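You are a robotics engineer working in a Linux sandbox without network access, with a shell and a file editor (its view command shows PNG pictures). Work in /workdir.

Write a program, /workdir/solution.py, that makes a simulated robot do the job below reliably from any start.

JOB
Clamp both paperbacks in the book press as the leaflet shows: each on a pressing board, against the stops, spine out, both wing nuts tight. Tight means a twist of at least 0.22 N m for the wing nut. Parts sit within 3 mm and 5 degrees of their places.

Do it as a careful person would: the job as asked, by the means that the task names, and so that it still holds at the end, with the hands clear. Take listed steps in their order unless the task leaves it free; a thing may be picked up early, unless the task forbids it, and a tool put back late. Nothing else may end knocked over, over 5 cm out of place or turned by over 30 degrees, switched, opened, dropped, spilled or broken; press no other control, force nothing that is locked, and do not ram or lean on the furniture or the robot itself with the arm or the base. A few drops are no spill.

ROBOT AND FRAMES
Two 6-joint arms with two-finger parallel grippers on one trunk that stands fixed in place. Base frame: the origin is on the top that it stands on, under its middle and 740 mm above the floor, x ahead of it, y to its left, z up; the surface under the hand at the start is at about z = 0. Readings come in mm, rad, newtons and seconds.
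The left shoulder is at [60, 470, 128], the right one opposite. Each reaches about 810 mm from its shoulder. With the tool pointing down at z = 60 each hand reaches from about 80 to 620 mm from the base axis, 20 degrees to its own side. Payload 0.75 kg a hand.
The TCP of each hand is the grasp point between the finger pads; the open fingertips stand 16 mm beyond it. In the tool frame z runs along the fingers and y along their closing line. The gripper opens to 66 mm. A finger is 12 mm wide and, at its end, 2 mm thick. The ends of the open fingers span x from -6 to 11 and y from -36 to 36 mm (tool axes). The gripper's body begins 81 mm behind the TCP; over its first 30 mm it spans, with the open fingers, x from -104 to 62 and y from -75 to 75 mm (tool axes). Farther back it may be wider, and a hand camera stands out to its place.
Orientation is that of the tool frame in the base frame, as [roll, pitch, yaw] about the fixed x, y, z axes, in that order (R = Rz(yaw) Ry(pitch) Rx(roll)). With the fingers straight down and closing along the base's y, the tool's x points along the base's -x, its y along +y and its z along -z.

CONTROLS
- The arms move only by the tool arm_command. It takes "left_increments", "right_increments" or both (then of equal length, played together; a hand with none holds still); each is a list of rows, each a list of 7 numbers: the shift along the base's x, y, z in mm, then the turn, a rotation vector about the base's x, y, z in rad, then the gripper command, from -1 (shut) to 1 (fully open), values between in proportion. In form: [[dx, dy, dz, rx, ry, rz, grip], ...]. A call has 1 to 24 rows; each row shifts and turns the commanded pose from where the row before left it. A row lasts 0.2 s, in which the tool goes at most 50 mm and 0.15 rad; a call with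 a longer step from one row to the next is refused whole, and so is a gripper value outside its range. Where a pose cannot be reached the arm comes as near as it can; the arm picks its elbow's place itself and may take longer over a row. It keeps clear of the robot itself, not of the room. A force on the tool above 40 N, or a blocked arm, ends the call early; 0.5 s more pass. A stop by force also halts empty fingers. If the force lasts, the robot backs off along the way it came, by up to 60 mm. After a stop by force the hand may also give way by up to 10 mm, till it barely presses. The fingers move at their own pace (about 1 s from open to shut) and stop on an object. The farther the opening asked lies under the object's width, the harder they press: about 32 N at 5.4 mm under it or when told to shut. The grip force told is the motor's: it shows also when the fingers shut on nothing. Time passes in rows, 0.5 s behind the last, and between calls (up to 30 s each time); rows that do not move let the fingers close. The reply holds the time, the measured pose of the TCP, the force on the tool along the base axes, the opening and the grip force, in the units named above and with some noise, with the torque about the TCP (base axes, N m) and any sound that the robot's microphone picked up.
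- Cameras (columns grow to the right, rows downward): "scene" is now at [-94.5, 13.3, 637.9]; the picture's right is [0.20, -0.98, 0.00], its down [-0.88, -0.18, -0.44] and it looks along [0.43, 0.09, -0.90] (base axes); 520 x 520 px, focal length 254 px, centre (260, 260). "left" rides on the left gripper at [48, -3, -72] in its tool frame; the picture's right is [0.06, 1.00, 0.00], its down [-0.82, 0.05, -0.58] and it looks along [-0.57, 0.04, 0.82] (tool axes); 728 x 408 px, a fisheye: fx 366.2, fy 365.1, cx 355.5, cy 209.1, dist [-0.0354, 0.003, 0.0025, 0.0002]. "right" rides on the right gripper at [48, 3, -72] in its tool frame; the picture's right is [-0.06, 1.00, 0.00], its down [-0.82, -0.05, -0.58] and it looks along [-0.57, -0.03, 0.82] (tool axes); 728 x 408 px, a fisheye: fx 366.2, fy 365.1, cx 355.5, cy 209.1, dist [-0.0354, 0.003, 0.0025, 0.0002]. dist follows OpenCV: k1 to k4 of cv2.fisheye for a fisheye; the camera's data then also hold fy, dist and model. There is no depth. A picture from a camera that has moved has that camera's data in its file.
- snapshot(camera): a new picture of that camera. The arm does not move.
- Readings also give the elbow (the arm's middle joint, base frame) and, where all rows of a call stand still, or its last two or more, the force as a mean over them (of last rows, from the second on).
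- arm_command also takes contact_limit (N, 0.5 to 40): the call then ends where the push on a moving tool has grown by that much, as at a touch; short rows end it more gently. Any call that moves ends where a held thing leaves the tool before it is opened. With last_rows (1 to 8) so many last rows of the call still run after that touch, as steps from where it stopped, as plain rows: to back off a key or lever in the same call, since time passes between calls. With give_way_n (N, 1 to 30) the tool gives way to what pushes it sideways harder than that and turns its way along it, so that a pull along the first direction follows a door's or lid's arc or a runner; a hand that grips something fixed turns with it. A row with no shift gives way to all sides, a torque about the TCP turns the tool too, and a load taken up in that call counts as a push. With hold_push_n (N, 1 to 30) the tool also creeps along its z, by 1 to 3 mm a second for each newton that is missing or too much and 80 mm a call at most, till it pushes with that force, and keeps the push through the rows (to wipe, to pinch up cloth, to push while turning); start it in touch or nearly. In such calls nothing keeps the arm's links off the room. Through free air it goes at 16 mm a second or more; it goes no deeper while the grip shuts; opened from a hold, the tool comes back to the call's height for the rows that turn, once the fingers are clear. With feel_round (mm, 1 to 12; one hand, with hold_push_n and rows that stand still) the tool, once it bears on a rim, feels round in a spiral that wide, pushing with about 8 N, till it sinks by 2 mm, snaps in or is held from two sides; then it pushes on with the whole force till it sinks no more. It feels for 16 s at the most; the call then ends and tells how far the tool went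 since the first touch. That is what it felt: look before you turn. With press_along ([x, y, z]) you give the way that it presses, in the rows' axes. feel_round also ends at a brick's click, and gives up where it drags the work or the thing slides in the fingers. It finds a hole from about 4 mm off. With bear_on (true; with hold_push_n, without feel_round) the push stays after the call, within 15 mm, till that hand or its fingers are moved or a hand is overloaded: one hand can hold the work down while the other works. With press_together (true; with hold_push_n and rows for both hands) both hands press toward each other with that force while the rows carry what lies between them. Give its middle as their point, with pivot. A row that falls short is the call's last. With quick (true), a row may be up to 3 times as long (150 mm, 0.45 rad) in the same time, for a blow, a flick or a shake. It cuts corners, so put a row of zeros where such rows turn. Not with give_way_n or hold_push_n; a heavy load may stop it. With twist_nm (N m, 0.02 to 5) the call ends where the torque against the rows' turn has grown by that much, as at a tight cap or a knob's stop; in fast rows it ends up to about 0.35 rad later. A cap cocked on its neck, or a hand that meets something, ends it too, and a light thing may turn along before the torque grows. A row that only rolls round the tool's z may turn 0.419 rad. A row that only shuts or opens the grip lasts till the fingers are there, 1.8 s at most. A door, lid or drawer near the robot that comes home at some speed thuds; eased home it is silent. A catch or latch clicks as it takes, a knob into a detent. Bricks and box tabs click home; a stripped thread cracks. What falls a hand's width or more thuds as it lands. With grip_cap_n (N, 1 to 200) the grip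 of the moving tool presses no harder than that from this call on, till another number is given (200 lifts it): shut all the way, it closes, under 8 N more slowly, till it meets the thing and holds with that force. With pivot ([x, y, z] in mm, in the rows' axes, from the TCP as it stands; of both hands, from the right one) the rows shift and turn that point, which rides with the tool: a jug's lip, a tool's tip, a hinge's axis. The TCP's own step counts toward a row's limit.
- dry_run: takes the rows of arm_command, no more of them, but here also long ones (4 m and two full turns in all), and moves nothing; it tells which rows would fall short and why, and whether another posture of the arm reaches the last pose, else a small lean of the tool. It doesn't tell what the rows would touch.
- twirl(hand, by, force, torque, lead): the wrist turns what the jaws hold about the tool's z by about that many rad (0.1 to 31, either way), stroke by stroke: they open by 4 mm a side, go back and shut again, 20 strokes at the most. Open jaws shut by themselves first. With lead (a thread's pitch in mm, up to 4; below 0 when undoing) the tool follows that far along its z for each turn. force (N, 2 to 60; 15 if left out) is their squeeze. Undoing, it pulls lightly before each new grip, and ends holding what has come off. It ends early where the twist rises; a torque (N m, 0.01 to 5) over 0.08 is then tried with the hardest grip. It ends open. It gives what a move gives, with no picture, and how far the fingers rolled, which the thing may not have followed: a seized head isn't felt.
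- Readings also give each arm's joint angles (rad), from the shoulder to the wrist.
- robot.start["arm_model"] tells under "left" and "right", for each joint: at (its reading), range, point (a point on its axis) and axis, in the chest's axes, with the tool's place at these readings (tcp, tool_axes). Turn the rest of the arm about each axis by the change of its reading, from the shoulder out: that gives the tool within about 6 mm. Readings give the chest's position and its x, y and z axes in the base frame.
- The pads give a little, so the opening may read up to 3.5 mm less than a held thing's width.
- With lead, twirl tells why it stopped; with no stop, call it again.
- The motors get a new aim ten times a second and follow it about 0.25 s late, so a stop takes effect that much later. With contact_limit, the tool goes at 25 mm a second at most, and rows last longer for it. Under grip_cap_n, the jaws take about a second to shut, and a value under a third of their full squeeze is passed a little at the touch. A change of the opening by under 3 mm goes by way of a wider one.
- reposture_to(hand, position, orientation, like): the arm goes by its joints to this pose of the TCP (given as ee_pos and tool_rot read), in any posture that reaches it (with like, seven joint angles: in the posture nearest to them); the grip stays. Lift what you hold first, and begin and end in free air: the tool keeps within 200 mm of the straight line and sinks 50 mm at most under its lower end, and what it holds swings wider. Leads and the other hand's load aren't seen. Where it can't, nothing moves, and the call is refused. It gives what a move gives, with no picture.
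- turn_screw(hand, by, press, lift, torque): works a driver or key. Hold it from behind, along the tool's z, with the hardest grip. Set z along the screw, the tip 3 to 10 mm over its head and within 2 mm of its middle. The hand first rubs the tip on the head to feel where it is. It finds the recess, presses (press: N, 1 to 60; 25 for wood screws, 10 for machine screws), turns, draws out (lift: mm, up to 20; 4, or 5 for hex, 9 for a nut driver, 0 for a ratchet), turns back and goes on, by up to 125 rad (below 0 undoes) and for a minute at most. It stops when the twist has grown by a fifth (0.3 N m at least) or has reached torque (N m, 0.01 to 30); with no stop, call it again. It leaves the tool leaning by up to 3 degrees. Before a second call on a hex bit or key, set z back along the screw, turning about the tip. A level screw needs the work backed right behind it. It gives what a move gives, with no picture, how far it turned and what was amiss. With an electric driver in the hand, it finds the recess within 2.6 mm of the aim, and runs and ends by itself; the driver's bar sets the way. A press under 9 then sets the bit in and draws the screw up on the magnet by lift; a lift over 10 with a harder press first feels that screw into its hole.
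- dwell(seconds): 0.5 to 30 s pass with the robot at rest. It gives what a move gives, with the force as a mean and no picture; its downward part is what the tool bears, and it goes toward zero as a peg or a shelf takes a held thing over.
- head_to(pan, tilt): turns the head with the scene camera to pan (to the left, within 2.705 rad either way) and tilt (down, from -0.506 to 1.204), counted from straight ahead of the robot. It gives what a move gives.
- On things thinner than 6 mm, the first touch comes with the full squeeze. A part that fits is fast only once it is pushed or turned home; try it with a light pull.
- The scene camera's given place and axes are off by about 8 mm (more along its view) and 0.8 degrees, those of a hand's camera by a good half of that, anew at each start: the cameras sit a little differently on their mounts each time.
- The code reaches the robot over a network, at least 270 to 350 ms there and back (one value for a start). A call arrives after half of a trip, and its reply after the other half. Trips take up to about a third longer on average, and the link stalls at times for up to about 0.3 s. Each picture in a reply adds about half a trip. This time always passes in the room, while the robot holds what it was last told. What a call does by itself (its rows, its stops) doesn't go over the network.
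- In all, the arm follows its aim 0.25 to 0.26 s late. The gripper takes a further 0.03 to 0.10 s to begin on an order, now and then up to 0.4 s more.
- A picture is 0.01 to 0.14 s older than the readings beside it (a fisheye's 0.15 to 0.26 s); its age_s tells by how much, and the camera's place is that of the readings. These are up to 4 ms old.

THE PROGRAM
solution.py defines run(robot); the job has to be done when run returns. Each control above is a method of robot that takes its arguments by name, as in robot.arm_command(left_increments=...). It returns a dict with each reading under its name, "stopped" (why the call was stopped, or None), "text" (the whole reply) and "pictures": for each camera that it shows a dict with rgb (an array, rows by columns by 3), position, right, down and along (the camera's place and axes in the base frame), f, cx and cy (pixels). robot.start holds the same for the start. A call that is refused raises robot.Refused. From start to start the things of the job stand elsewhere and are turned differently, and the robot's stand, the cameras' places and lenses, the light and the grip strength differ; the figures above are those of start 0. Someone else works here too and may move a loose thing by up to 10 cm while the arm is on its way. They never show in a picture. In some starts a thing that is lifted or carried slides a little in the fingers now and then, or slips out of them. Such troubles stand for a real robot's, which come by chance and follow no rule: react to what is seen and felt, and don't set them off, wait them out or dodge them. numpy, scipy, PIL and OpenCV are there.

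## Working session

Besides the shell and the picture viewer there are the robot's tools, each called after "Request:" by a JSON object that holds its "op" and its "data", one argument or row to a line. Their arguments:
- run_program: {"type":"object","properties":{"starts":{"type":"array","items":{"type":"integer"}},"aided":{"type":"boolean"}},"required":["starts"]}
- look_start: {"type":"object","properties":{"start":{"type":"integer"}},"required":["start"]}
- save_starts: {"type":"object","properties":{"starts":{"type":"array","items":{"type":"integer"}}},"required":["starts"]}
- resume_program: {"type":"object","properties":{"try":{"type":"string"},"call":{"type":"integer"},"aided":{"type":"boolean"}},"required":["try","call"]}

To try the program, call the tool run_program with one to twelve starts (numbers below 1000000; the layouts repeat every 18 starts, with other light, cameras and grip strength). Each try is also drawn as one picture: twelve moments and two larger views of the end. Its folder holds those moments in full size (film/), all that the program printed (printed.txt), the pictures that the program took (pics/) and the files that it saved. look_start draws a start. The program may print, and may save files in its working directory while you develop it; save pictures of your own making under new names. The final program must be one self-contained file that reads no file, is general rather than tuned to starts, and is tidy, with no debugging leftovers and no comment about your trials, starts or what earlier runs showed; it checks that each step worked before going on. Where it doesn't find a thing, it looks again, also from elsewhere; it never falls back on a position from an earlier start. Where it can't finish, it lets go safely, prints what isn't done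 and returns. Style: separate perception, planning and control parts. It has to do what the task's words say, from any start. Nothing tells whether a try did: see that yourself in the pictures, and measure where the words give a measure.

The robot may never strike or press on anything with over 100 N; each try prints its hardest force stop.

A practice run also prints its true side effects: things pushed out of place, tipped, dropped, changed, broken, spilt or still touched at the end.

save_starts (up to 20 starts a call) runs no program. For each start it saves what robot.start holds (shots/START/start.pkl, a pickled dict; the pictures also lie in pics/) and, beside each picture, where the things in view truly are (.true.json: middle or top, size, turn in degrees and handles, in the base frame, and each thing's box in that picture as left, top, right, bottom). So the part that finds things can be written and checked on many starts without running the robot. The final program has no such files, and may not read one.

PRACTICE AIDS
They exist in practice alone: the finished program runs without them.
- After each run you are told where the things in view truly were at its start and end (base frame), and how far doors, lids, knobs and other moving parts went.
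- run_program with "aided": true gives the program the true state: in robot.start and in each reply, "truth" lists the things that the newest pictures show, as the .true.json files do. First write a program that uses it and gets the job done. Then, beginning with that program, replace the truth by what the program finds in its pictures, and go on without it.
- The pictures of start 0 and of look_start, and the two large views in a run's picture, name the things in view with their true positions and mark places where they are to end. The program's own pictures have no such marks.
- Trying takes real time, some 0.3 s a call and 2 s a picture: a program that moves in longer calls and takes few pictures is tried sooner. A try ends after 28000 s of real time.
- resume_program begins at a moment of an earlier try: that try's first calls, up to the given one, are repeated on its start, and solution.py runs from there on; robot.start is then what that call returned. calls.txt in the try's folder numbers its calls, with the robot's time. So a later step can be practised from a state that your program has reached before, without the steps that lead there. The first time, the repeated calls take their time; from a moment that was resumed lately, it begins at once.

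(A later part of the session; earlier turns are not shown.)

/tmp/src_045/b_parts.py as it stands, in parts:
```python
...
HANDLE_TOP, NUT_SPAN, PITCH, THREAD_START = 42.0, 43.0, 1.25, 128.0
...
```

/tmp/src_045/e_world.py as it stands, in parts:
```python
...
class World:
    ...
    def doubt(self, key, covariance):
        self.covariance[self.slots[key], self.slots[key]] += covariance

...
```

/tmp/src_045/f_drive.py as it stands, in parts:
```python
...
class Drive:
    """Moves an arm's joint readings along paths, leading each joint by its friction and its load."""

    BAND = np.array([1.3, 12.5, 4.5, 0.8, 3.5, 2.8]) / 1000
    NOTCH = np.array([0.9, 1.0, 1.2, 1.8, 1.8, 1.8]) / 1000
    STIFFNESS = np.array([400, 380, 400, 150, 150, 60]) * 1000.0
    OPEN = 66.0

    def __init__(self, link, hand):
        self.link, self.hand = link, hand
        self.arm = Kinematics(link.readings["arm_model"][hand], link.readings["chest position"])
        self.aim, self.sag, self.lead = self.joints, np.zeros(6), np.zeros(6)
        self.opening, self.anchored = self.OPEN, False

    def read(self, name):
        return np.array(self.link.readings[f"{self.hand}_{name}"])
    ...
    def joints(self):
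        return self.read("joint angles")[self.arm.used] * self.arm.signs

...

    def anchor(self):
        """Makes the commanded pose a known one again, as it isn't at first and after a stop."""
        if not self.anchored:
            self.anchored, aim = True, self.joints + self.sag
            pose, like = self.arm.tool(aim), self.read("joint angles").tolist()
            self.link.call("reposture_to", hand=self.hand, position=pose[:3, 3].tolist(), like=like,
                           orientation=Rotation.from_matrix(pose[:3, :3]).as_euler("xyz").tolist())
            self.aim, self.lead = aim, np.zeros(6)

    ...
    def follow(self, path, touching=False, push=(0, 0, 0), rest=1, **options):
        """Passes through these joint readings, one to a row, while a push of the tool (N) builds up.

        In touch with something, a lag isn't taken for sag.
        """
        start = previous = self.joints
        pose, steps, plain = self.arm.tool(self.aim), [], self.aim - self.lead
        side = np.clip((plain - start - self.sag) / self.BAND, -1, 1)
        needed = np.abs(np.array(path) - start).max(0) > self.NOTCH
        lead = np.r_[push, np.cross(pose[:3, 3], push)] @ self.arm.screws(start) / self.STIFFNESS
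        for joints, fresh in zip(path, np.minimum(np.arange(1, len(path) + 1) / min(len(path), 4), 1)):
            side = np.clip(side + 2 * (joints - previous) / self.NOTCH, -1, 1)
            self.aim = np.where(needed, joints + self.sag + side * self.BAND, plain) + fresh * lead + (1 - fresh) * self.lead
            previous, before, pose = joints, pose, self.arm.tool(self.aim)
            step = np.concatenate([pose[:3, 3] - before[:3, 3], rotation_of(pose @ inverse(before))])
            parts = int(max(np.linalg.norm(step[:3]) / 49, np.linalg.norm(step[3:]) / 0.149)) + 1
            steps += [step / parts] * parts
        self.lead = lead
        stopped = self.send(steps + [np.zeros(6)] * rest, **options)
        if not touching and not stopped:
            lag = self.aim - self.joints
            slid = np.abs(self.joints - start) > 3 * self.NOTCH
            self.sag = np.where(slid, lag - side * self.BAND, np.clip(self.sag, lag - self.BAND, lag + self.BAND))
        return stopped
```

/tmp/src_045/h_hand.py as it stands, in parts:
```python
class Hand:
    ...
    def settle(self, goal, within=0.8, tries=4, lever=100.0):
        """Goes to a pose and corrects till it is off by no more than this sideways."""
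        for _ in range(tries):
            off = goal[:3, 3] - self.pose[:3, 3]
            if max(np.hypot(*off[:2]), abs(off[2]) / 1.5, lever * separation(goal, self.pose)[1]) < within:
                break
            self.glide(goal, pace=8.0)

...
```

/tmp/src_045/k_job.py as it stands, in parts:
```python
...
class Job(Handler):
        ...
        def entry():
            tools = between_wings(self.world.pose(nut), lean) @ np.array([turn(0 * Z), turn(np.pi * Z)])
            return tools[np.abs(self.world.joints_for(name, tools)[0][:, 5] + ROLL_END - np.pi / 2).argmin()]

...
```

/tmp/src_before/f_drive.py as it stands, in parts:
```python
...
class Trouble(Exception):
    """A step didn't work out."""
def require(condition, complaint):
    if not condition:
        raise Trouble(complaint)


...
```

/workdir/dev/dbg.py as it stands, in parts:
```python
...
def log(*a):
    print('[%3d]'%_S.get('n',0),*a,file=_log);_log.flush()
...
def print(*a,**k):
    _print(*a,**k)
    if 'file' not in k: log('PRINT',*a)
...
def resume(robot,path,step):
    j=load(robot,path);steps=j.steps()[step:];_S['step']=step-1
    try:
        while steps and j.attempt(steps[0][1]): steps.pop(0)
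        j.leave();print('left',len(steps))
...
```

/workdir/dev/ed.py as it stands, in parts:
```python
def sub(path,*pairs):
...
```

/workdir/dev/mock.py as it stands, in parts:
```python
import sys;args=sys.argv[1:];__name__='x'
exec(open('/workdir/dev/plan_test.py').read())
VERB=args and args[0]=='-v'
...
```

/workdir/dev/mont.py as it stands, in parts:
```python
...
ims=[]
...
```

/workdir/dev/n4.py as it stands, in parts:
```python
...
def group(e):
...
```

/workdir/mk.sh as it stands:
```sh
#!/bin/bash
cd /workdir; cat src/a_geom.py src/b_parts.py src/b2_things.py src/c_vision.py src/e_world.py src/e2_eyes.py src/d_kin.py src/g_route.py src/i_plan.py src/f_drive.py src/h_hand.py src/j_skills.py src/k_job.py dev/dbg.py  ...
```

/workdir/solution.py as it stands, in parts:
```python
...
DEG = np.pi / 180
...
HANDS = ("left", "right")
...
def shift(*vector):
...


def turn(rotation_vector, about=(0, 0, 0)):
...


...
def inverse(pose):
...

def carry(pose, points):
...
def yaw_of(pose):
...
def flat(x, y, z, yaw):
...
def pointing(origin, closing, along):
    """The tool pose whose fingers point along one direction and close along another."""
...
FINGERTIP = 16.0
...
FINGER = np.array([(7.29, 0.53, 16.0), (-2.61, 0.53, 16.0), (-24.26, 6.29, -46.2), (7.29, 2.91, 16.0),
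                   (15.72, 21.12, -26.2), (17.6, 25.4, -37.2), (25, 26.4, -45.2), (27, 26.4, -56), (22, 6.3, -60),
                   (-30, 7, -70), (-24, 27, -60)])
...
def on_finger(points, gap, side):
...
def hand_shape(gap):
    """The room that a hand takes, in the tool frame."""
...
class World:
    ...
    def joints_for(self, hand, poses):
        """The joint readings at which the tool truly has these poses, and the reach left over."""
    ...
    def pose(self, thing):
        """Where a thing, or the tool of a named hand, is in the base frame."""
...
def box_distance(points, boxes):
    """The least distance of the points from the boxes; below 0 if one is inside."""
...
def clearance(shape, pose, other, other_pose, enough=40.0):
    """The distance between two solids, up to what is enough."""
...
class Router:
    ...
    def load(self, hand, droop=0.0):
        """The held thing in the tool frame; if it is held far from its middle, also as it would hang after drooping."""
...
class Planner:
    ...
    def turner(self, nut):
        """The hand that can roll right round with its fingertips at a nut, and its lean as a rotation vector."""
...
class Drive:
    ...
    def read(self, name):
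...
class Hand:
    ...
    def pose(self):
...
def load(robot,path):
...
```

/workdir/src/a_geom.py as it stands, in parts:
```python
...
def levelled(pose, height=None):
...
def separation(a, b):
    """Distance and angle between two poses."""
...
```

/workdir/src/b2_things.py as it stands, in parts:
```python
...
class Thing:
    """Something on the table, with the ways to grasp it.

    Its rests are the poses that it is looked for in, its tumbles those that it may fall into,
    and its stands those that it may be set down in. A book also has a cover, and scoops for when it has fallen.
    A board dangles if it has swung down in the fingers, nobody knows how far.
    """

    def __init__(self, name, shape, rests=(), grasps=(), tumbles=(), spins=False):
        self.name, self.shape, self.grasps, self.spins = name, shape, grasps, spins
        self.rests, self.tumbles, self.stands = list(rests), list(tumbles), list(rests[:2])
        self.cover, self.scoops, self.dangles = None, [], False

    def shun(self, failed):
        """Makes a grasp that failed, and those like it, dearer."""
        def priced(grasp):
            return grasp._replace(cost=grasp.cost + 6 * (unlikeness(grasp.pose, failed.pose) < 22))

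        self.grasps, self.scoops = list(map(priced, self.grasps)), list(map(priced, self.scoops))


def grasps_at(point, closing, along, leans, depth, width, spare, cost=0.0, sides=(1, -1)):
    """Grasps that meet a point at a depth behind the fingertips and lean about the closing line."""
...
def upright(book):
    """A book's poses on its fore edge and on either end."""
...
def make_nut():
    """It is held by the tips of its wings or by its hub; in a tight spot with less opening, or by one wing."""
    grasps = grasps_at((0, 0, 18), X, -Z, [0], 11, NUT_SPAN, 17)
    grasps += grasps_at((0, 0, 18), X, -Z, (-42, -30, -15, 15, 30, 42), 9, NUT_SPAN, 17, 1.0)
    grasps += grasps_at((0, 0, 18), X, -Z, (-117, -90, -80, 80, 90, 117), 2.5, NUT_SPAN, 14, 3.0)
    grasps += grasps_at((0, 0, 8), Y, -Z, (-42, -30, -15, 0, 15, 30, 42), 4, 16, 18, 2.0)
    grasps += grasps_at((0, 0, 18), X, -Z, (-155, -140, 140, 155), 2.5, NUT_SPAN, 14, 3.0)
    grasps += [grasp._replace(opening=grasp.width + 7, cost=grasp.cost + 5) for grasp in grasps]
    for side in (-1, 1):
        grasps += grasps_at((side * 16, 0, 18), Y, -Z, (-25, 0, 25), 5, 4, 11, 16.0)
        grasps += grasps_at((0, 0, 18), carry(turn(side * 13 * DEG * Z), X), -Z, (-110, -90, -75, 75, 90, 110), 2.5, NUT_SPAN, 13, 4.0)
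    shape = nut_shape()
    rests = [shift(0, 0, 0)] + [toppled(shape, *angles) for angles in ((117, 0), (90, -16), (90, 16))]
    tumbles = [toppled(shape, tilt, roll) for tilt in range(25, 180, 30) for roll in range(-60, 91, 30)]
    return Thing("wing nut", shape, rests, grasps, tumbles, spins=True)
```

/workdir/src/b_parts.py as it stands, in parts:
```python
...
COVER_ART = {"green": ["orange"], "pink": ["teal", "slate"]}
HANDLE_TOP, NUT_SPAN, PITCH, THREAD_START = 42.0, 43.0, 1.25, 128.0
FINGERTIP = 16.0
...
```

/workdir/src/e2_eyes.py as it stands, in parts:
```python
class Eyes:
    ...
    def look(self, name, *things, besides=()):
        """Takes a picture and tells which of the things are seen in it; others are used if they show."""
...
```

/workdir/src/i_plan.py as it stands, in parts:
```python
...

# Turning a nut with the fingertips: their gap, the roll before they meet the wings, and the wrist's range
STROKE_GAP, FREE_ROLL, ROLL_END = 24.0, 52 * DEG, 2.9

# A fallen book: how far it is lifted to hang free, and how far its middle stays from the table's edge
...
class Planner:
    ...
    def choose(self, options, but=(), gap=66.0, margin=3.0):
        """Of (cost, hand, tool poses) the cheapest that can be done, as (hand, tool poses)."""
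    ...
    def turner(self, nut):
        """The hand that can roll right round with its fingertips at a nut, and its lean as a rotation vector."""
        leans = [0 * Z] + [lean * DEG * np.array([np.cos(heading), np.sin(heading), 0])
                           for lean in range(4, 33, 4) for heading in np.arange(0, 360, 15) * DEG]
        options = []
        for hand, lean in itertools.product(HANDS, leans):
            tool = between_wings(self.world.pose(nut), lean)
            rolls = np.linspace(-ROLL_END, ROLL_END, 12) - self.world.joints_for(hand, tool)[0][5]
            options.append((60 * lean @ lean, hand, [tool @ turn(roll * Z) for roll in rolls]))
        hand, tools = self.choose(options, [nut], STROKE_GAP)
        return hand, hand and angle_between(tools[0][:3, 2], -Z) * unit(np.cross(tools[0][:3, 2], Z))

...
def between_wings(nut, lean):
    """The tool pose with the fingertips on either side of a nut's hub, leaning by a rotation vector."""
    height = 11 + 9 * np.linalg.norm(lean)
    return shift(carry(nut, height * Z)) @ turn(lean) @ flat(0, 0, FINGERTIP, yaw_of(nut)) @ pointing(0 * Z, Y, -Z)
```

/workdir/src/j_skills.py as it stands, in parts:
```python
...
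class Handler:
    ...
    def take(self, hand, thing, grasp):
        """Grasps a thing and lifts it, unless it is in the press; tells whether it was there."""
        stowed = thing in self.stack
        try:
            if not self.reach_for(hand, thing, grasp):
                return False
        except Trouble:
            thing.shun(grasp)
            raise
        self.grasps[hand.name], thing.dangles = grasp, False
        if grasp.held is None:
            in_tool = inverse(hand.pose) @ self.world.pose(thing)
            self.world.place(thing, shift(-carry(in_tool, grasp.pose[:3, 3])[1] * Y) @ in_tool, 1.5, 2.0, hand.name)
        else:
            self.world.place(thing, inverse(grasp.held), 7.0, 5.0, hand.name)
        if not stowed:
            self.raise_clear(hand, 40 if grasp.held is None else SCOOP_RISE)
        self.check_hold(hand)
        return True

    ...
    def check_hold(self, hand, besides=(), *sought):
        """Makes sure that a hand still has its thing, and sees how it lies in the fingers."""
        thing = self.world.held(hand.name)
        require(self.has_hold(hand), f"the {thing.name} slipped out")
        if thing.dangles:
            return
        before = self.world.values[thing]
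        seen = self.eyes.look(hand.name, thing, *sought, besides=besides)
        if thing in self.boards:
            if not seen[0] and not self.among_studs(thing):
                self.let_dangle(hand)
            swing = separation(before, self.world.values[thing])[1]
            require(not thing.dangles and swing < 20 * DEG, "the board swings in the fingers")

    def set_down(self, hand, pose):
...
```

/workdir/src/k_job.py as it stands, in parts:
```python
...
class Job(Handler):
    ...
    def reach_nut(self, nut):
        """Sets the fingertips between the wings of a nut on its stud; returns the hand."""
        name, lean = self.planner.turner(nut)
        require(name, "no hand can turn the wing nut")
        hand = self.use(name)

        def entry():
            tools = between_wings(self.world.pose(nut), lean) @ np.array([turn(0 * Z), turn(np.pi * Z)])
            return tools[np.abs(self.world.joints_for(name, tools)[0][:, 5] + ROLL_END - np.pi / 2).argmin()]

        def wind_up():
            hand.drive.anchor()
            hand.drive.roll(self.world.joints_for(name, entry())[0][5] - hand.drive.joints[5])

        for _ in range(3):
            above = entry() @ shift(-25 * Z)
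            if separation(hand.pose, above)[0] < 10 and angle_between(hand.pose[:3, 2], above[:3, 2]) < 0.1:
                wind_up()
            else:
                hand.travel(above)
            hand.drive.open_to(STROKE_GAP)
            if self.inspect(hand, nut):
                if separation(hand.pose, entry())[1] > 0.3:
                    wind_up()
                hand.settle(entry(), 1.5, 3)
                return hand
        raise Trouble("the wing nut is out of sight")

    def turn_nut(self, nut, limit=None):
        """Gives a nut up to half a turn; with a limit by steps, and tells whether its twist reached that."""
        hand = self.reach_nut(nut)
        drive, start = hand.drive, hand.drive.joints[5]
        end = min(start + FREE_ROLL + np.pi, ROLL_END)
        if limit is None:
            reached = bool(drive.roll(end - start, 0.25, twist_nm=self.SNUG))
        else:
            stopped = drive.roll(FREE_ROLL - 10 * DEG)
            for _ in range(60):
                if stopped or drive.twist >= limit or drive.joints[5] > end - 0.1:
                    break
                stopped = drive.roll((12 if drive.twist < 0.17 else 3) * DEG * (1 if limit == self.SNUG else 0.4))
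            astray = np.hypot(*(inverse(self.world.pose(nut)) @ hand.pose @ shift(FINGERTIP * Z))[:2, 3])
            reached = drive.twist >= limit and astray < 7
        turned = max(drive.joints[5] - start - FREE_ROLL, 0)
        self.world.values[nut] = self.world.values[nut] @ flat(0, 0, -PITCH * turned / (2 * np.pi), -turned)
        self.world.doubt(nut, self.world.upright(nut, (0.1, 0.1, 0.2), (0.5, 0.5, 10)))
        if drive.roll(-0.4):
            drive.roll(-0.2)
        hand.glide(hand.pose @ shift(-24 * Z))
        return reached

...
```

```bash
cd /workdir/runs/046_start107; python ../../dev/mont.py /tmp/m.png 3 0.72 0 ov_0581_left.jpg ov_0607_right.jpg ov_0658_right.jpg ov_0705_right.jpg ov_0720_right.jpg ov_0736_right.jpg ov_0754_right.jpg ov_0774_right.jpg ov_0860_left.jpg ov_0886_left.jpg ov_0900_left.jpg ov_1000_left.jpg; cd /workdir; for r in 027_start41 028_start59 031_start89 046_start113; do echo $r; grep -h 'TURN.*lean \(1[2-9]\|[23].\) limit 0' runs/$r/log.txt | sed 's/ level//;s/TURN //;s/limit//' | awk '{s="";for(i=1;i<=12;i++)s=s" "$i; t=""; for(i=(NF-7>13?NF-7:13);i<=NF;i++)t=t" "$i; print s" ..."t}'; done; grep -E 'see (left|right) wing' runs/046_start107/log.txt | awk -F'[][]' '$2>575 && $2<1001' | cut -c1-170
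```

```text
027_start41
 [600] 1 left lean 16 0.24 False 122.2 off [-0.5 0.5 13.8] ... 149:0.12 161:0.11 173:0.08 185:0.08 197:0.09 209:0.08 222:0.06 199:-0.04
 [647] 1 left lean 16 0.24 False 121.6 off [ 0.6 -0.3 ... 161:0.14 174:0.12 186:0.08 198:0.07 210:0.04 222:0.07 234:0.08 211:0.03
 [710] 1 left lean 16 0.24 False 121.0 off [ 0.2 0.4 ... 150:0.13 162:0.09 174:0.13 186:0.14 198:0.06 210:0.05 222:0.12 199:-0.04
 [733] 1 left lean 16 0.24 False 120.3 off [ 0.2 -0.2 ... 161:0.11 173:0.11 185:0.11 197:0.14 209:0.13 221:0.10 233:0.10 211:-0.03
 [759] 1 left lean 16 0.24 True 119.4 off [-0.1 -1.4 11.7] ... 185:0.18 188:0.15 200:0.20 203:0.14 215:0.21 218:0.13 230:0.25 208:-0.01
 [801] 1 left lean 16 0.48 True 119.6 off [ 0.1 -0. ... 63:0.44 65:0.43 66:0.45 67:0.45 68:0.44 69:0.48 70:0.50 49:-0.04
 [827] 1 left lean 16 0.432 True 119.9 off [ 1.4 -0.5 ... 10.1] 41:0.01 47:0.07 51:0.11 55:0.43 56:0.46 35:-0.02
028_start59
 [573] 1 left lean 16 0.24 False 122.2 off [ 0.7 0.4 ... 149:0.14 161:0.13 173:0.11 185:0.08 197:0.07 209:0.08 221:0.07 199:-0.03
 [642] 1 left lean 16 0.24 False 121.3 off [-0.7 -0.3 14.5] ... 161:0.09 173:0.11 185:0.10 197:0.08 209:0.03 221:0.03 233:0.08 211:-0.01
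 [687] 1 left lean 16 0.24 False 120.7 off [ 0.2 1. ... 149:0.04 162:0.10 173:0.12 185:0.10 197:0.07 210:0.03 222:0.11 199:-0.03
 [722] 1 left lean 16 0.24 False 120.2 off [ 0.3 -0.8 ... 149:0.08 161:0.12 173:0.10 185:0.14 197:0.10 209:0.10 221:0.09 199:-0.07
 [738] 1 left lean 16 0.24 True 120.2 off [ 0.6 0. ... 65:0.06 77:0.11 89:0.21 92:0.18 95:0.19 98:0.23 100:0.29 79:-0.02
 [773] 1 left lean 16 0.48 True 120.3 off [-0.3 -0.4 14.8] ... 65:0.40 66:0.42 67:0.44 69:0.43 70:0.45 71:0.48 72:0.55 51:-0.09
 [797] 1 left lean 16 0.432 True 120.3 off [ 0.7 -1.1 ... 13.6] 42:-0.01 47:0.07 52:0.01 54:0.46 34:0.01
031_start89
 [570] 1 right lean 20 0.24 False 122.7 off [ 0.4 -1. ... 114:0.10 125:0.09 137:0.10 150:0.08 162:0.06 174:0.03 186:0.02 163:0.04
 [595] 1 right lean 20 0.24 False 122.2 off [ 0.4 -0. ... 161:0.08 173:0.14 185:0.09 197:0.08 209:0.09 222:0.08 234:0.01 211:-0.09
 [647] 1 right lean 20 0.24 False 121.5 off [ 0. -0.7 ... 162:-0.01 174:0.01 186:0.00 198:-0.00 210:0.05 222:0.07 234:0.00 211:-0.01
 [699] 1 right lean 20 0.24 False 121.0 off [-0.9 0.1 13.8] ... 156:0.06 168:0.11 180:0.13 192:0.05 203:0.12 216:0.07 228:0.15 206:0.02
 [747] 1 right lean 20 0.24 False 120.6 off [ 1.1 0.1 ... 173:0.14 185:0.07 197:0.15 208:0.22 212:0.05 224:0.03 236:0.03 214:-0.06
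 [773] 1 right lean 20 0.24 False 119.9 off [ 0.1 0.3 ... 158:0.10 170:0.14 182:0.11 194:0.10 206:0.12 218:0.15 230:0.23 208:0.07
 [798] 1 right lean 20 0.24 False 119.6 off [ 2.2 0.6 ... 140:0.24 143:0.16 155:0.15 167:0.18 171:0.08 182:0.08 195:-0.01 172:-0.02
 [820] 1 right lean 20 0.24 False 123.5 off [ 0.3 -1. ... 126:-0.00 138:-0.01 150:0.04 162:-0.01 174:-0.00 186:0.05 198:0.00 175:-0.03
 [832] 1 left lean 20 0.24 True 124.2 off [ 0.1 -0.6 ... 14.1] 42:0.11 53:0.19 56:0.25 35:-0.08
 [858] 1 left lean 16 0.48 True 122.4 off [-0.7 0.6 12.1] ... 67:0.43 68:0.38 69:0.39 70:0.43 71:0.42 72:0.48 73:0.48 53:-0.06
 [885] 1 left lean 16 0.432 True 122.0 off [-0.3 0.4 15.7] ... 41:0.11 46:0.12 51:0.13 55:0.22 56:0.29 57:0.38 58:0.50 37:-0.03
046_start113
 [619] 1 left lean 16 0.24 False 122.3 off [ 0.3 0.4 ... 149:0.06 161:0.12 173:0.11 185:0.10 197:0.12 209:0.12 221:0.06 198:-0.05
 [667] 1 left lean 16 0.24 False 121.4 off [-0.2 0.5 15.4] ... 161:0.14 173:0.17 185:0.11 197:0.08 209:0.04 221:0.04 233:0.07 211:-0.05
 [713] 1 left lean 16 0.24 False 121.0 off [-0.1 0.9 11.1] ... 149:0.05 161:0.09 173:0.04 185:0.08 197:0.07 210:0.05 222:0.09 199:-0.01
 [758] 1 left lean 16 0.24 True 117.2 off [ 0.1 0.9 ... 161:0.16 174:0.08 185:0.12 198:0.09 210:0.00 220:0.48 206:0.10 195:0.00
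 [811] 1 left lean 16 0.48 True 120.3 off [ 0.4 -0.1 ... 12.7] 41:0.12 46:0.11 50:0.24 51:0.29 52:0.40 53:0.49 32:-0.01
 [833] 1 left lean 16 0.432 True 120.3 off [ 1.2 -0.8 ... 15.2] 41:0.15 46:0.13 50:0.30 51:0.40 52:0.47 31:-0.08
[581]  see left wing nut OK (148 0.91 0.24) chi 3 d [ 1.1  0.6  0.9  0.6  0.3 -8.6] at [445.    2.1 131.8] yaw 7.8 up [ 0.2  0.7 57.3] 
[581]  see left wing nut FAIL (0 0.00 0.00) chi 0 d [-0. -0. -0.  0.  0.  0.] at [267.2  31.5 132.7] yaw -175.3 up [ 0.3 -0.5 57.3] 
[607]  see right wing nut OK (150 0.81 0.30) chi 7 d [-1.5 -0.5  0.2 -1.5 -0.6 -3.4] at [445.1   2.2 131.5] yaw -166.0 up [ 0.8 -0.1 57.3] 
[607]  see right wing nut FAIL (0 0.00 0.00) chi 0 d [ 0.  0. -0.  0.  0.  0.] at [267.3  31.6 132.6] yaw -175.2 up [ 0.3 -0.5 57.3] 
[634]  see left wing nut OK (156 0.83 0.31) chi 3 d [ -1.3  -0.3   0.2   0.1   0.1 -12. ] at [267.4  31.6 132.7] yaw 172.8 up [ 0.3 -0.4 57.3] 
[634]  see left wing nut FAIL (0 0.00 0.00) chi 0 d [-0. -0. -0.  0.  0.  0.] at [445.    2.1 130.8] yaw 8.2 up [ 0.8  0.1 57.3] 
[658]  see right wing nut OK (138 0.84 0.33) chi 4 d [ 1.3  0.2 -0.7  0.8  0.4  0.1] at [445.1   2.1 130.6] yaw 8.3 up [ 1.1 -0.4 57.3] 
[658]  see right wing nut FAIL (0 0.00 0.00) chi 0 d [ 0.  0. -0.  0. -0. -0.] at [267.4  31.6 132. ] yaw 3.1 up [ 0.3 -0.4 57.3] 
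[682]  see left wing nut OK (145 0.80 0.37) chi 4 d [ 1.8  0.2  0.1 -0.1 -0.2 -6.7] at [267.5  31.6 132.1] yaw -3.5 up [ 0.2 -0.4 57.3] 
[682]  see left wing nut FAIL (0 0.00 0.00) chi 0 d [-0.  0. -0.  0.  0.  0.] at [444.9   2.  130.1] yaw -176.6 up [ 1.  -0.2 57.3] 
[705]  see right wing nut OK (143 0.79 0.29) chi 3 d [-1.4 -0.1  0.3 -0.8 -0.3 -0.9] at [444.9   2.  130.1] yaw -177.5 up [ 1.3 -0.7 57.3] 
[705]  see right wing nut FAIL (0 0.00 0.00) chi 0 d [-0.  0.  0.  0.  0.  0.] at [267.5  31.8 131.6] yaw -118.6 up [ 0.2 -0.4 57.3] 
[720]  see right wing nut OK (143 0.84 0.23) chi 5 d [-0.5 -1.4  1.1 -0.6 -0.6 -8.3] at [444.9   2.1 130. ] yaw 85.7 up [ 0.4 -0.8 57.3] 
[720]  see right wing nut OK (95 0.85 0.05) chi 1 d [ 0.1  0.1  0.2 -0.8 -0.7 -0.5] at [267.5  31.8 131.6] yaw -119.5 up [ 0.7 -0.2 57.3] 
[736]  see right wing nut OK (119 0.87 0.37) chi 5 d [ 1.9 -0.9 -0.3  0.6 -0.  -0.1] at [445.2   2.1 129.4] yaw 55.4 up [ 0.8 -1.2 57.3] 
[736]  see right wing nut FAIL (17 1.00 0.05) chi 3 d [ 0.1  0.2 -1.1 -0.1 -0.1  0.3] at [267.6  31.8 131.6] yaw -119.5 up [ 0.8 -0.2 57.3] 
[754]  see right wing nut OK (119 0.86 0.39) chi 14 d [ 3.8 -0.2  0.3  0.2 -0.3  0.1] at [445.4   2.3 129. ] yaw 55.0 up [ 0.7 -1.2 57.3] 
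[754]  see right wing nut FAIL (13 1.00 0.04) chi 5 d [ 1.   0.4 -0.9 -0.   0.   0.2] at [267.8  31.9 131.6] yaw -119.5 up [ 0.8 -0.2 57.3] 
[774]  see right wing nut OK (139 0.77 0.29) chi 12 d [ 3.3  0.  -0.3  0.2  0.7  0.1] at [445.6   2.4 128.4] yaw 46.8 up [ 1.3 -0.8 57.3] 
[774]  see right wing nut FAIL (0 0.00 0.00) chi 0 d [0. 0. 0. 0. 0. 0.] at [267.9  32.  131.6] yaw -119.5 up [ 0.8 -0.2 57.3] 
[795]  see left wing nut OK (112 0.87 0.47) chi 10 d [-1.1  2.3  2.1 -0.1 -0.2 -0.4] at [268.1  31.9 131.8] yaw -119.8 up [ 0.9 -0.1 57.3] 
[795]  see left wing nut FAIL (99 0.32 0.07) chi 19 d [  0.4   0.2   2.    0.5  -0.5 -16.2] at [445.7   2.4 128.3] yaw -2.4 up [ 1.4 -0.8 57.3] 
[807]  see right wing nut OK (135 0.87 0.23) chi 10 d [ 3.2  0.4  0.3 -0.   0.1 -0.1] at [445.9   2.6 128.4] yaw 46.7 up [ 1.5 -0.7 57.3] 
[807]  see right wing nut FAIL (52 0.91 0.09) chi 14 d [ 0.5  0.4 -1.5 -0.3 -0.5  1.6] at [268.2  32.  131.8] yaw -124.7 up [ 0.8 -0.2 57.3] 
[830]  see right wing nut FAIL (118 0.42 0.04) (130 0.41 -0.07) chi 4 d [ -0.9   0.6  -1.5  -0.3  -0.5 -10. ] at [445.7   2.6 128.1] yaw -71.8 up [ 1.4 -0.6 57.3] 
[830]  see right wing nut FAIL (0 0.00 0.00) chi 0 d [-0. -0.  0.  0.  0.  0.] at [268.2  32.  131.8] yaw -124.7 up [ 0.8 -0.2 57.3] 
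[834]  see right wing nut OK (129 0.79 0.10) chi 45 d [ 4.9  3.5  5.1 -0.9  0.8 -0.5] at [448.5   9.4 131.7] yaw 47.2 up [ 1.1  0.6 57.3] 
[834]  see right wing nut OK (142 0.91 0.27) chi 16 d [-2.4  3.2  0.7 -0.8  0.2  4.7] at [268.4  32.  131.9] yaw -119.7 up [ 1.3 -0.5 57.3] 
[837]  see right wing nut OK (114 0.81 0.35) chi 11 d [ 3.4 -3.5  0.2 -0.5 -1.6  0.5] at [448.5  11.4 129.7] yaw 47.9 up [-0.1 -0.2 57.3] 
[837]  see right wing nut FAIL (0 0.00 0.00) chi 0 d [-0.  0. -0.  0.  0.  0.] at [268.4  32.  131.9] yaw -119.9 up [ 1.1 -0.6 57.3] 
[860]  see left wing nut OK (97 0.73 0.49) (84 0.95 0.68) chi 11 d [ 1.7 -1.6  2.   1.6  4.1  1.4] at [449.2  11.5 129.2] yaw 48.5 up [ 1.1  0.5 57.3] 
[860]  see left wing nut FAIL (0 0.00 0.00) chi 0 d [0. 0. 0. 0. 0. 0.] at [268.5  32.  131.9] yaw -119.9 up [ 1.1 -0.6 57.3] 
[886]  see left wing nut OK (145 0.92 0.37) chi 1 d [-0.2  1.  -0.6  0.6  0.4  1.2] at [449.4  11.4 128.5] yaw -132.6 up [ 0.7  0.7 57.3] 
[886]  see left wing nut FAIL (0 0.00 0.00) chi 0 d [ 0. -0. -0.  0.  0.  0.] at [268.5  32.  131.9] yaw -119.9 up [ 1.1 -0.6 57.3] 
[900]  see left wing nut OK (125 0.79 0.33) chi 22 d [-2.2  1.6  0.5  0.7  0.7 39.4] at [449.9  10.8 128.5] yaw -135.8 up [-0.1  1.  57.3] 
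[900]  see left wing nut FAIL (0 0.00 0.00) chi 0 d [ 0. -0.  0.  0.  0.  0.] at [268.5  32.  132. ] yaw -119.8 up [ 1.1 -0.6 57.3] 
[915]  see left wing nut OK (123 0.88 0.51) chi 27 d [-2.8  3.9  0.9 -0.  -0.4 -0.8] at [273.2  32.4 132.7] yaw -120.6 up [ 1.7  0.2 57.3] 
[915]  see left wing nut OK (42 0.77 0.17) chi 16 d [ 1.7 -3.6 -0.2  0.5  1.6 22.5] at [449.9  11.2 128.2] yaw -162.8 up [-1.4  1.3 57.3] 
[933]  see left wing nut FAIL (141 0.33 0.07) (148 0.51 0.03) chi 7 d [-0.5  1.4  1.4  0.1 -0.6  1.2] at [449.9  11.2 128.2] yaw -162.8 up [-1.4  1.3 57.3] 
[933]  see left wing nut FAIL (0 0.00 0.00) chi 0 d [0. 0. 0. 0. 0. 0.] at [274.2  30.2 133. ] yaw -130.8 up [ 1.7  0.3 57.3] 
[936]  see left wing nut OK (115 0.57 0.25) (121 0.55 0.19) chi 4 d [-1.7  1.6  0.9  0.8 -0.1 -0.1] at [450.3  11.1 128.3] yaw -162.8 up [-1.4  1.6 57.3] 
[936]  see left wing nut FAIL (0 0.00 0.00) chi 0 d [-0.  0.  0.  0.  0.  0.] at [274.3  30.2 133.2] yaw -130.8 up [ 1.6  0.3 57.3] 
[939]  see left wing nut OK (145 0.87 0.31) chi 4 d [ 0.3  1.8  0.1 -0.7 -0.1 -0.1] at [450.5  10.9 128.4] yaw -136.3 up [-1.1  1.3 57.3] 
[939]  see left wing nut FAIL (0 0.00 0.00) chi 0 d [ 0.  0. -0.  0.  0.  0.] at [274.4  30.  133.2] yaw -130.9 up [ 1.6  0.3 57.3] 
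[1000]  see left wing nut OK (126 0.97 0.34) chi 31 d [-1.1 -5.6 -0.4  1.2  0.4 -8.3] at [453.8   6.3 127.3] yaw 38.6 up [ 0.1  0.5 57.3] 
[1000]  see left wing nut FAIL (0 0.00 0.00) chi 0 d [ 0. -0. -0.  0.  0.  0.] at [274.4  30.  133.2] yaw -130.9 up [ 1.6  0.3 57.3] 
```

View /tmp/m.png

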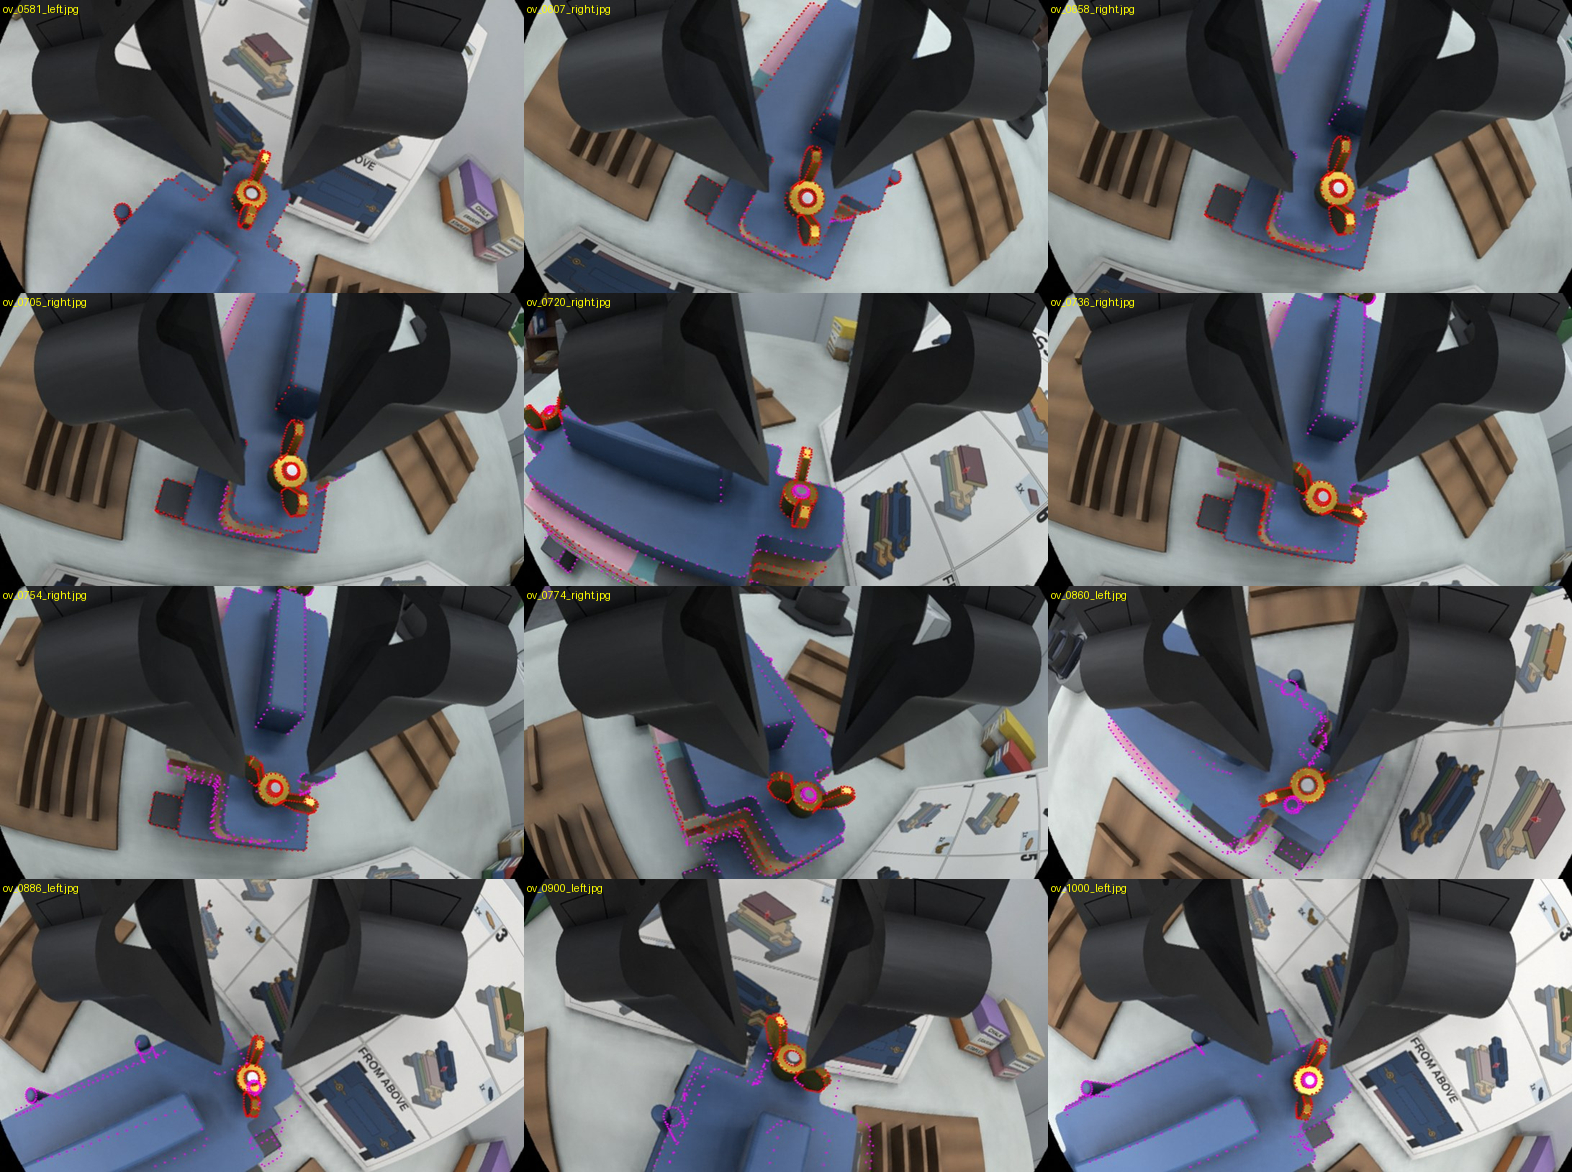

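```bash
cd /workdir; cp -r src /tmp/src_046; cat dev/plan_test.py | cut -c1-220; cat > /tmp/t5.py <<'EOF'
import sys;__name__='x'
exec(open('/workdir/solution.py').read())
class R:
    start={}
for run_ in ('046_start107','046_start113','031_start89'):
  j=load(R(),f'/workdir/runs/{run_}/step8.pkl');w=j.world
  nut=max(j.nuts,key=lambda n:w.pose(n)[0,3])
  for k in (9,0,-4,-8):
    def between_wings(nut, lean):
        height = 11 + k * np.linalg.norm(lean)
        return shift(carry(nut, height * Z)) @ turn(lean) @ flat(0, 0, FINGERTIP, yaw_of(nut)) @ pointing(0 * Z, Y, -Z)
    out=[]
    for H in (('left',),('right',)):
        HANDS0=HANDS
        opts=[]
        for lean in range(4,33,2):
            for hd in np.arange(0,360,15)*DEG:
                l=lean*DEG*np.array([np.cos(hd),np.sin(hd),0]);tool=between_wings(w.pose(nut),l)
                q,sp=w.joints_for(H[0],tool)
                if sp>24: opts.append((lean,-sp,hd,tool))
        lean,sp,hd,tool=min(opts,key=lambda o:o[:2])
        rooms=[clearance(hand_shape(24),tool@turn(r*Z),j.platen.shape,w.pose(j.platen)) for r in np.linspace(0,6.28,25)]
        out.append((H[0],lean,round(-sp),round(min(rooms),1)))
    h,l=j.planner.turner(nut)
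    _print(run_,k,out,h,h and round(np.linalg.norm(l)/DEG))
EOF
cd /tmp && python /tmp/t5.py
```

```text
import os,sys;os.makedirs('/tmp/w',exist_ok=True);os.chdir('/tmp/w')
import json,glob
src=open('/workdir/solution.py').read();exec(src)
def log(*a):pass
def layout(s):
    T={}
    for f in glob.glob(f'/workdir/shots/{s}/pics/*.true.json'):
        for t in json.load(open(f))['things']: T[(t['name'],tuple(t['centre']))]=t
    return list(T.values())
def truepose(t):
    x,y,z=t['centre'];n=t['name'];a=t['yaw']*DEG
    if 'paperback' in n: return flat(x,y,z-.5,a-np.pi/2)@STANDING
    T=flat(x,y,z,a)
    if n=='wing nut' and t['tilt']>30: T=T@turn(t['tilt']*DEG*X)
    return T@shift(0,0,-t['size'][2]/2)
def make(s):
    class R: start=pickle.load(open(f'/workdir/shots/{s}/start.pkl','rb'))
    j=Job(R());w=j.world;L=layout(s);by=lambda n:[t for t in L if t['name']==n]
    for n,ths in(('press base',[j.press]),('pressing board',j.boards),('green paperback',j.books[:1]),('pink paperback',j.books[1:]),('press platen',[j.platen]),('wing nut',j.nuts),('book press leaflet',[j.leaflet])):
        for t,th in zip(by(n),ths): w.place(th,truepose(t),1,1)
    if j.leaflet not in w.values: w.place(j.leaflet,flat(540 if s==6 else 630,100,0,-np.pi/2),1,1)
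    h=by('press parts holder')[0];w.place(j.rack,flat(*h['centre'][:2],0,h['yaw']*DEG),1,1)
    wall=675 if s in(0,14) else 725;end=-385 if s in(0,5,17) else -435 if s in(6,9) else -335
    for a,b in(((wall-95,end-60,0),(740,end+55,105)),((wall-125,end-200,0),(740,end-60,105)),((wall-95,420,0),(740,530,105)),((wall-125,530,0),(740,670,105))): j.clutter.shape.solid(a,b)
    w.place(j.clutter,np.eye(4),1,1)
    boxes=[(inverse(flat(*t['centre'],t['yaw']*DEG)),np.array(t['size'][:2])/2+18) for t in L if t['name'] in('press base','press parts holder','board rest','book press leaflet','press platen')]
    def bare(p):
        ok=(np.hypot(p[...,0],p[...,1])>66)&((p[...,0]>0)|(abs(p[...,1])>70))&(p[...,0]>-80)
        for T,h in boxes: ok&=(np.abs(carry(T,p)[...,:2])>h).any(-1)
        return ok
    return j,bare
046_start107 9 [('left', 18, 25, np.float64(2.2)), ('right', 20, 30, np.float64(3.9))] left 20
046_start107 0 [('left', 18, 26, np.float64(-0.2)), ('right', 20, 31, np.float64(1.0))] right 20
046_start107 -4 [('left', 18, 26, np.float64(-1.3)), ('right', 18, 24, np.float64(0.7))] right 20
046_start107 -8 [('left', 18, 27, np.float64(-2.3)), ('right', 18, 25, np.float64(-0.3))] right 20
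046_start113 9 [('left', 14, 30, np.float64(5.9)), ('right', 28, 26, np.float64(-1.3))] left 16
046_start113 0 [('left', 14, 31, np.float64(4.7)), ('right', 28, 28, np.float64(-4.8))] left 16
046_start113 -4 [('left', 14, 31, np.float64(3.7)), ('right', 28, 28, np.float64(-5.2))] left 16
046_start113 -8 [('left', 14, 32, np.float64(2.7)), ('right', 28, 29, np.float64(-5.2))] left 16
031_start89 9 [('left', 20, 30, np.float64(1.2)), ('right', 18, 25, np.float64(3.8))] right 20
031_start89 0 [('left', 20, 31, np.float64(-1.9)), ('right', 18, 26, np.float64(1.2))] right 20
031_start89 -4 [('left', 20, 31, np.float64(-2.6)), ('right', 18, 26, np.float64(-0.1))] right 20
031_start89 -8 [('left', 18, 24, np.float64(-2.6)), ('right', 18, 26, np.float64(-0.9))] None None
```

```bash
cd /workdir; cat > /tmp/t5.py <<'EOF'
import sys;__name__='x'
exec(open('/workdir/solution.py').read())
class R:
    start={}
F=np.vstack([FINGER,[(-2.61,2.91,16)]])
pairs=np.array(list(itertools.combinations(F,2)));pts=np.linspace(pairs[:,0],pairs[:,1],30).reshape(-1,3)
for run_ in ('046_start107','046_start113','031_start89'):
  j=load(R(),f'/workdir/runs/{run_}/step8.pkl');w=j.world
  nut=max(j.nuts,key=lambda n:w.pose(n)[0,3])
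  w.values[nut][2,3]=120.5
  for gap in (24,):
   P=np.vstack([on_finger(pts,gap,s) for s in (-1,1)])
   for k in (9,0,-4,-8):
    def between_wings(nut, lean):
        height = 11 + k * np.linalg.norm(lean)
        return shift(carry(nut, height * Z)) @ turn(lean) @ flat(0, 0, FINGERTIP, yaw_of(nut)) @ pointing(0 * Z, Y, -Z)
    out=[]
    for H in HANDS:
        opts=[]
        for lean in range(4,33,2):
            for hd in np.arange(0,360,15)*DEG:
                l=lean*DEG*np.array([np.cos(hd),np.sin(hd),0]);tool=between_wings(w.pose(nut),l)
                q,sp=w.joints_for(H,tool)
                if sp>24: opts.append((lean,-sp,hd,tool))
        lean,sp,hd,tool=min(opts,key=lambda o:o[:2])
        Q=np.vstack([carry(inverse(w.pose(j.platen))@tool@turn(r*Z),P) for r in np.linspace(0,6.28,25)])
        out.append((H,lean,round(-sp),'handle %.1f top %.1f'%(box_distance(Q,j.platen.shape.boxes[2:]),box_distance(Q,j.platen.shape.boxes[:2]))))
    _print(run_,k,out)
EOF
cd /tmp && python /tmp/t5.py
```

```text
046_start107 9 [('left', 18, 26, 'handle 4.5 top 7.8'), ('right', 20, 31, 'handle 6.2 top 7.8')]
046_start107 0 [('left', 18, 27, 'handle 2.6 top 4.9'), ('right', 18, 25, 'handle 5.1 top 5.2')]
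046_start107 -4 [('left', 18, 27, 'handle 1.8 top 3.7'), ('right', 18, 25, 'handle 4.4 top 3.9')]
046_start107 -8 [('left', 18, 27, 'handle 1.1 top 2.4'), ('right', 18, 25, 'handle 3.7 top 2.7')]
046_start113 9 [('left', 14, 31, 'handle 7.4 top 8.5'), ('right', 28, 27, 'handle -0.0 top 6.9')]
046_start113 0 [('left', 12, 24, 'handle 6.9 top 6.9'), ('right', 28, 29, 'handle -2.1 top 2.5')]
046_start113 -4 [('left', 12, 25, 'handle 6.5 top 6.1'), ('right', 28, 29, 'handle -3.3 top 0.6')]
046_start113 -8 [('left', 12, 25, 'handle 6.0 top 5.2'), ('right', 28, 30, 'handle -3.8 top -1.4')]
031_start89 9 [('left', 20, 30, 'handle 1.9 top 7.1'), ('right', 18, 25, 'handle 4.8 top 7.2')]
031_start89 0 [('left', 18, 24, 'handle 0.8 top 4.5'), ('right', 18, 26, 'handle 3.1 top 4.3')]
031_start89 -4 [('left', 18, 25, 'handle 0.3 top 3.3'), ('right', 18, 27, 'handle 2.4 top 3.1')]
031_start89 -8 [('left', 18, 25, 'handle -0.5 top 2.0'), ('right', 18, 27, 'handle 1.6 top 1.8')]
```

```bash
cd /workdir; cat > /tmp/e4.py <<'EOF'
import sys; sys.path.insert(0,'/workdir/dev')
from ed import *
sub('/workdir/src/i_plan.py',
'''    height = 11 + 9 * np.linalg.norm(lean)
    return shift(carry(nut, height * Z)) @ turn(lean) @ flat(0, 0, FINGERTIP, yaw_of(nut)) @ pointing(0 * Z, Y, -Z)
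''','''    depth = STROKE_DEPTH + 3 * np.linalg.norm(lean)
    return shift(carry(nut, WING_MIDDLE * Z)) @ turn(lean) @ flat(0, 0, FINGERTIP - depth, yaw_of(nut)) @ pointing(0 * Z, Y, -Z)
''',
'''# Turning a nut with the fingertips: their gap, the roll before they meet the wings, and the wrist's range
STROKE_GAP, FREE_ROLL, ROLL_END = 24.0, 52 * DEG, 2.9
''','''# Turning a nut with the fingertips: their gap, their depth under the wings' middle,
# the roll before they meet the wings, and the wrist's range
STROKE_GAP, STROKE_DEPTH, FREE_ROLL, ROLL_END = 24.0, 7.0, 52 * DEG, 2.9
''',
'''        """The hand that can roll right round with its fingertips at a nut, and its lean as a rotation vector."""
''','''        """The hand that can roll right round with its fingertips at a nut, and its lean as a rotation vector.

        A lean along the wings is the worst, as it lifts one fingertip off its wing.
        """
''',
'''            options.append((60 * lean @ lean, hand, [tool @ turn(roll * Z) for roll in rolls]))
        hand, tools = self.choose(options, [nut], STROKE_GAP)
''','''            along_wings = tool[:3, 2] @ levelled(self.world.pose(nut))[:3, 0]
            options.append((60 * lean @ lean + 40 * along_wings ** 2, hand, [tool @ turn(roll * Z) for roll in rolls]))
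        hand, tools = self.choose(options, [nut], STROKE_GAP, margin=0.0)
''',
'for lean in range(4, 33, 4) for heading','for lean in range(4, 33, 2) for heading')
sub('/workdir/src/b_parts.py','HANDLE_TOP, NUT_SPAN, PITCH, THREAD_START = 42.0, 43.0, 1.25, 128.0','HANDLE_TOP, NUT_SPAN, WING_MIDDLE, PITCH, THREAD_START = 42.0, 43.0, 18.0, 1.25, 128.0')
s=open('/workdir/src/b2_things.py').read();open('/workdir/src/b2_things.py','w').write(s.replace('(0, 0, 18)','wings').replace('(side * 16, 0, 18)','wings + side * 16 * X').replace('''    grasps = grasps_at(wings, X, -Z, [0]''','''    wings = WING_MIDDLE * Z
    grasps = grasps_at(wings, X, -Z, [0]'''))
sub('/workdir/src/k_job.py',
'hand.settle(entry(), 1.5, 3)','hand.settle(entry(), 1.5, 5)',
'            for _ in range(60):\n','            for _ in range(32):\n',
'hand.pose @ shift(FINGERTIP * Z))[:2, 3])\n            reached = drive.twist >= limit and astray < 7\n',
'''hand.pose @ shift((FINGERTIP - STROKE_DEPTH) * Z))[:2, 3])
            reached = drive.twist >= limit and astray < 7
            shove = 1.0 if reached else 3.0
            self.world.doubt(self.press, self.world.upright(self.press, (shove, shove, 0), (0, 0, shove / 2)))
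''')
sub('/workdir/src/f_drive.py',
'''    OPEN = 66.0
''','''    OPEN, MOST_SAG, LEAST_BEND = 66.0, 0.08, 0.34
''',
'''        if not touching and not stopped:
            lag = self.aim - self.joints
''','''        if not touching and not stopped and self.reaches(path[-1]):
            lag = np.clip(self.aim - self.joints, -self.MOST_SAG, self.MOST_SAG)
''',
'''        In touch with something, a lag isn't taken for sag.''','''        In touch with something or at the end of the reach, a lag isn't taken for sag.''',
'''    def anchor(self):''','''    def reaches(self, joints):
        """Whether the robot straightens its elbow this far."""
        return joints[2] > self.arm.crook + self.LEAST_BEND

    def anchor(self):''')
sub('/workdir/src/h_hand.py',
'''sideways."""
        for _ in range(tries):''','''sideways."""
        require(self.drive.reaches(self.world.joints_for(self.name, goal)[0]), f"the {self.name} arm doesn't reach that far")
        for _ in range(tries):''')
sub('/workdir/src/j_skills.py',
'''        before = self.world.values[thing]
        seen = self.eyes.look(hand.name, thing, *sought, besides=besides)
''','''        seen = self.eyes.look(hand.name, thing, *sought, besides=besides)
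''',
'''            swing = separation(before, self.world.values[thing])[1]
            require(not thing.dangles and swing < 20 * DEG, "the board swings in the fingers")
''','''            if thing.dangles or separation(thing.planned_hold, self.world.values[thing])[1] > 20 * DEG:
                thing.planned_hold = self.world.values[thing]
                raise Trouble("the board swings in the fingers")
''',
'''        self.grasps[hand.name], thing.dangles = grasp, False
''','''        self.grasps[hand.name], thing.planned_hold, thing.dangles = grasp, inverse(grasp.pose), False
''')
sub('/workdir/src/b2_things.py','self.cover, self.scoops, self.dangles = None, [], False','self.cover, self.scoops, self.planned_hold, self.dangles = None, [], None, False',
'''    A board dangles if it has swung down in the fingers, nobody knows how far.''','''    A board may swing down in the fingers from its planned hold; it dangles if nobody knows how far.''')
EOF
python /tmp/e4.py; python - <<'EOF'
import glob,re,numpy as np,pickle
# cumulative board swing and least elbow angle in earlier good runs
out=[]
for p in sorted(glob.glob('/workdir/runs/0[234][4578146]_*/log.txt')):
    if p[14:17] not in('025','027','028','031','034','046'): continue
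    a=[abs(float(m.group(1).split()[4])) for m in re.finditer(r'pressing board OK.*held \[(.*?)\]',open(p).read())]
    if a: out.append((round(max(a)),p[14:-8]))
print(sorted(out)[::-1][:14]); print(np.percentile([o[0] for o in out],[50,75,90]))
for p in sorted(glob.glob('/workdir/runs/0[34][146]_*/drive.pkl')):
    f=open(p,'rb');D=[]
    while True:
        try: D.append(pickle.load(f))
        except EOFError: break
    d=min(D,key=lambda d:d['goal'][2])
    if d['goal'][2]<0.68: print(p[14:-10],d['n'],'%.2f %.2f'%(d['goal'][2],d['q'][2]),d['held'])
EOF
```

```text
[(42, '034_start96'), (33, '046_start106'), (32, '046_start112'), (28, '046_start111'), (25, '025_start34'), (24, '028_start71'), (22, '031_start87'), (22, '027_start43'), (21, '034_start98'), (19, '046_start113'), (18, '028_start57'), (18, '025_start27'), (16, '046_start109'), (16, '046_start107')]
[ 8.  16.  21.9]
031_start87 226 0.66 0.64 platen
031_start89 802 0.64 0.60 None
046_start106 54 0.20 0.51 pressing board
046_start107 838 0.65 0.63 None
```

```bash
cd /workdir; sed -i 's/separation(thing.planned_hold, self.world.values\[thing\])\[1\] > 20 \* DEG/separation(thing.planned_hold, self.world.values[thing])[1] > 25 * DEG/' src/j_skills.py; cat > dev/r1.py <<'EOF'
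def run(robot):
    resume(robot,'/workdir/runs/046_start107/step8.pkl',8)
EOF
./mk.sh dev/r1.py
```

```text
(no output)
```

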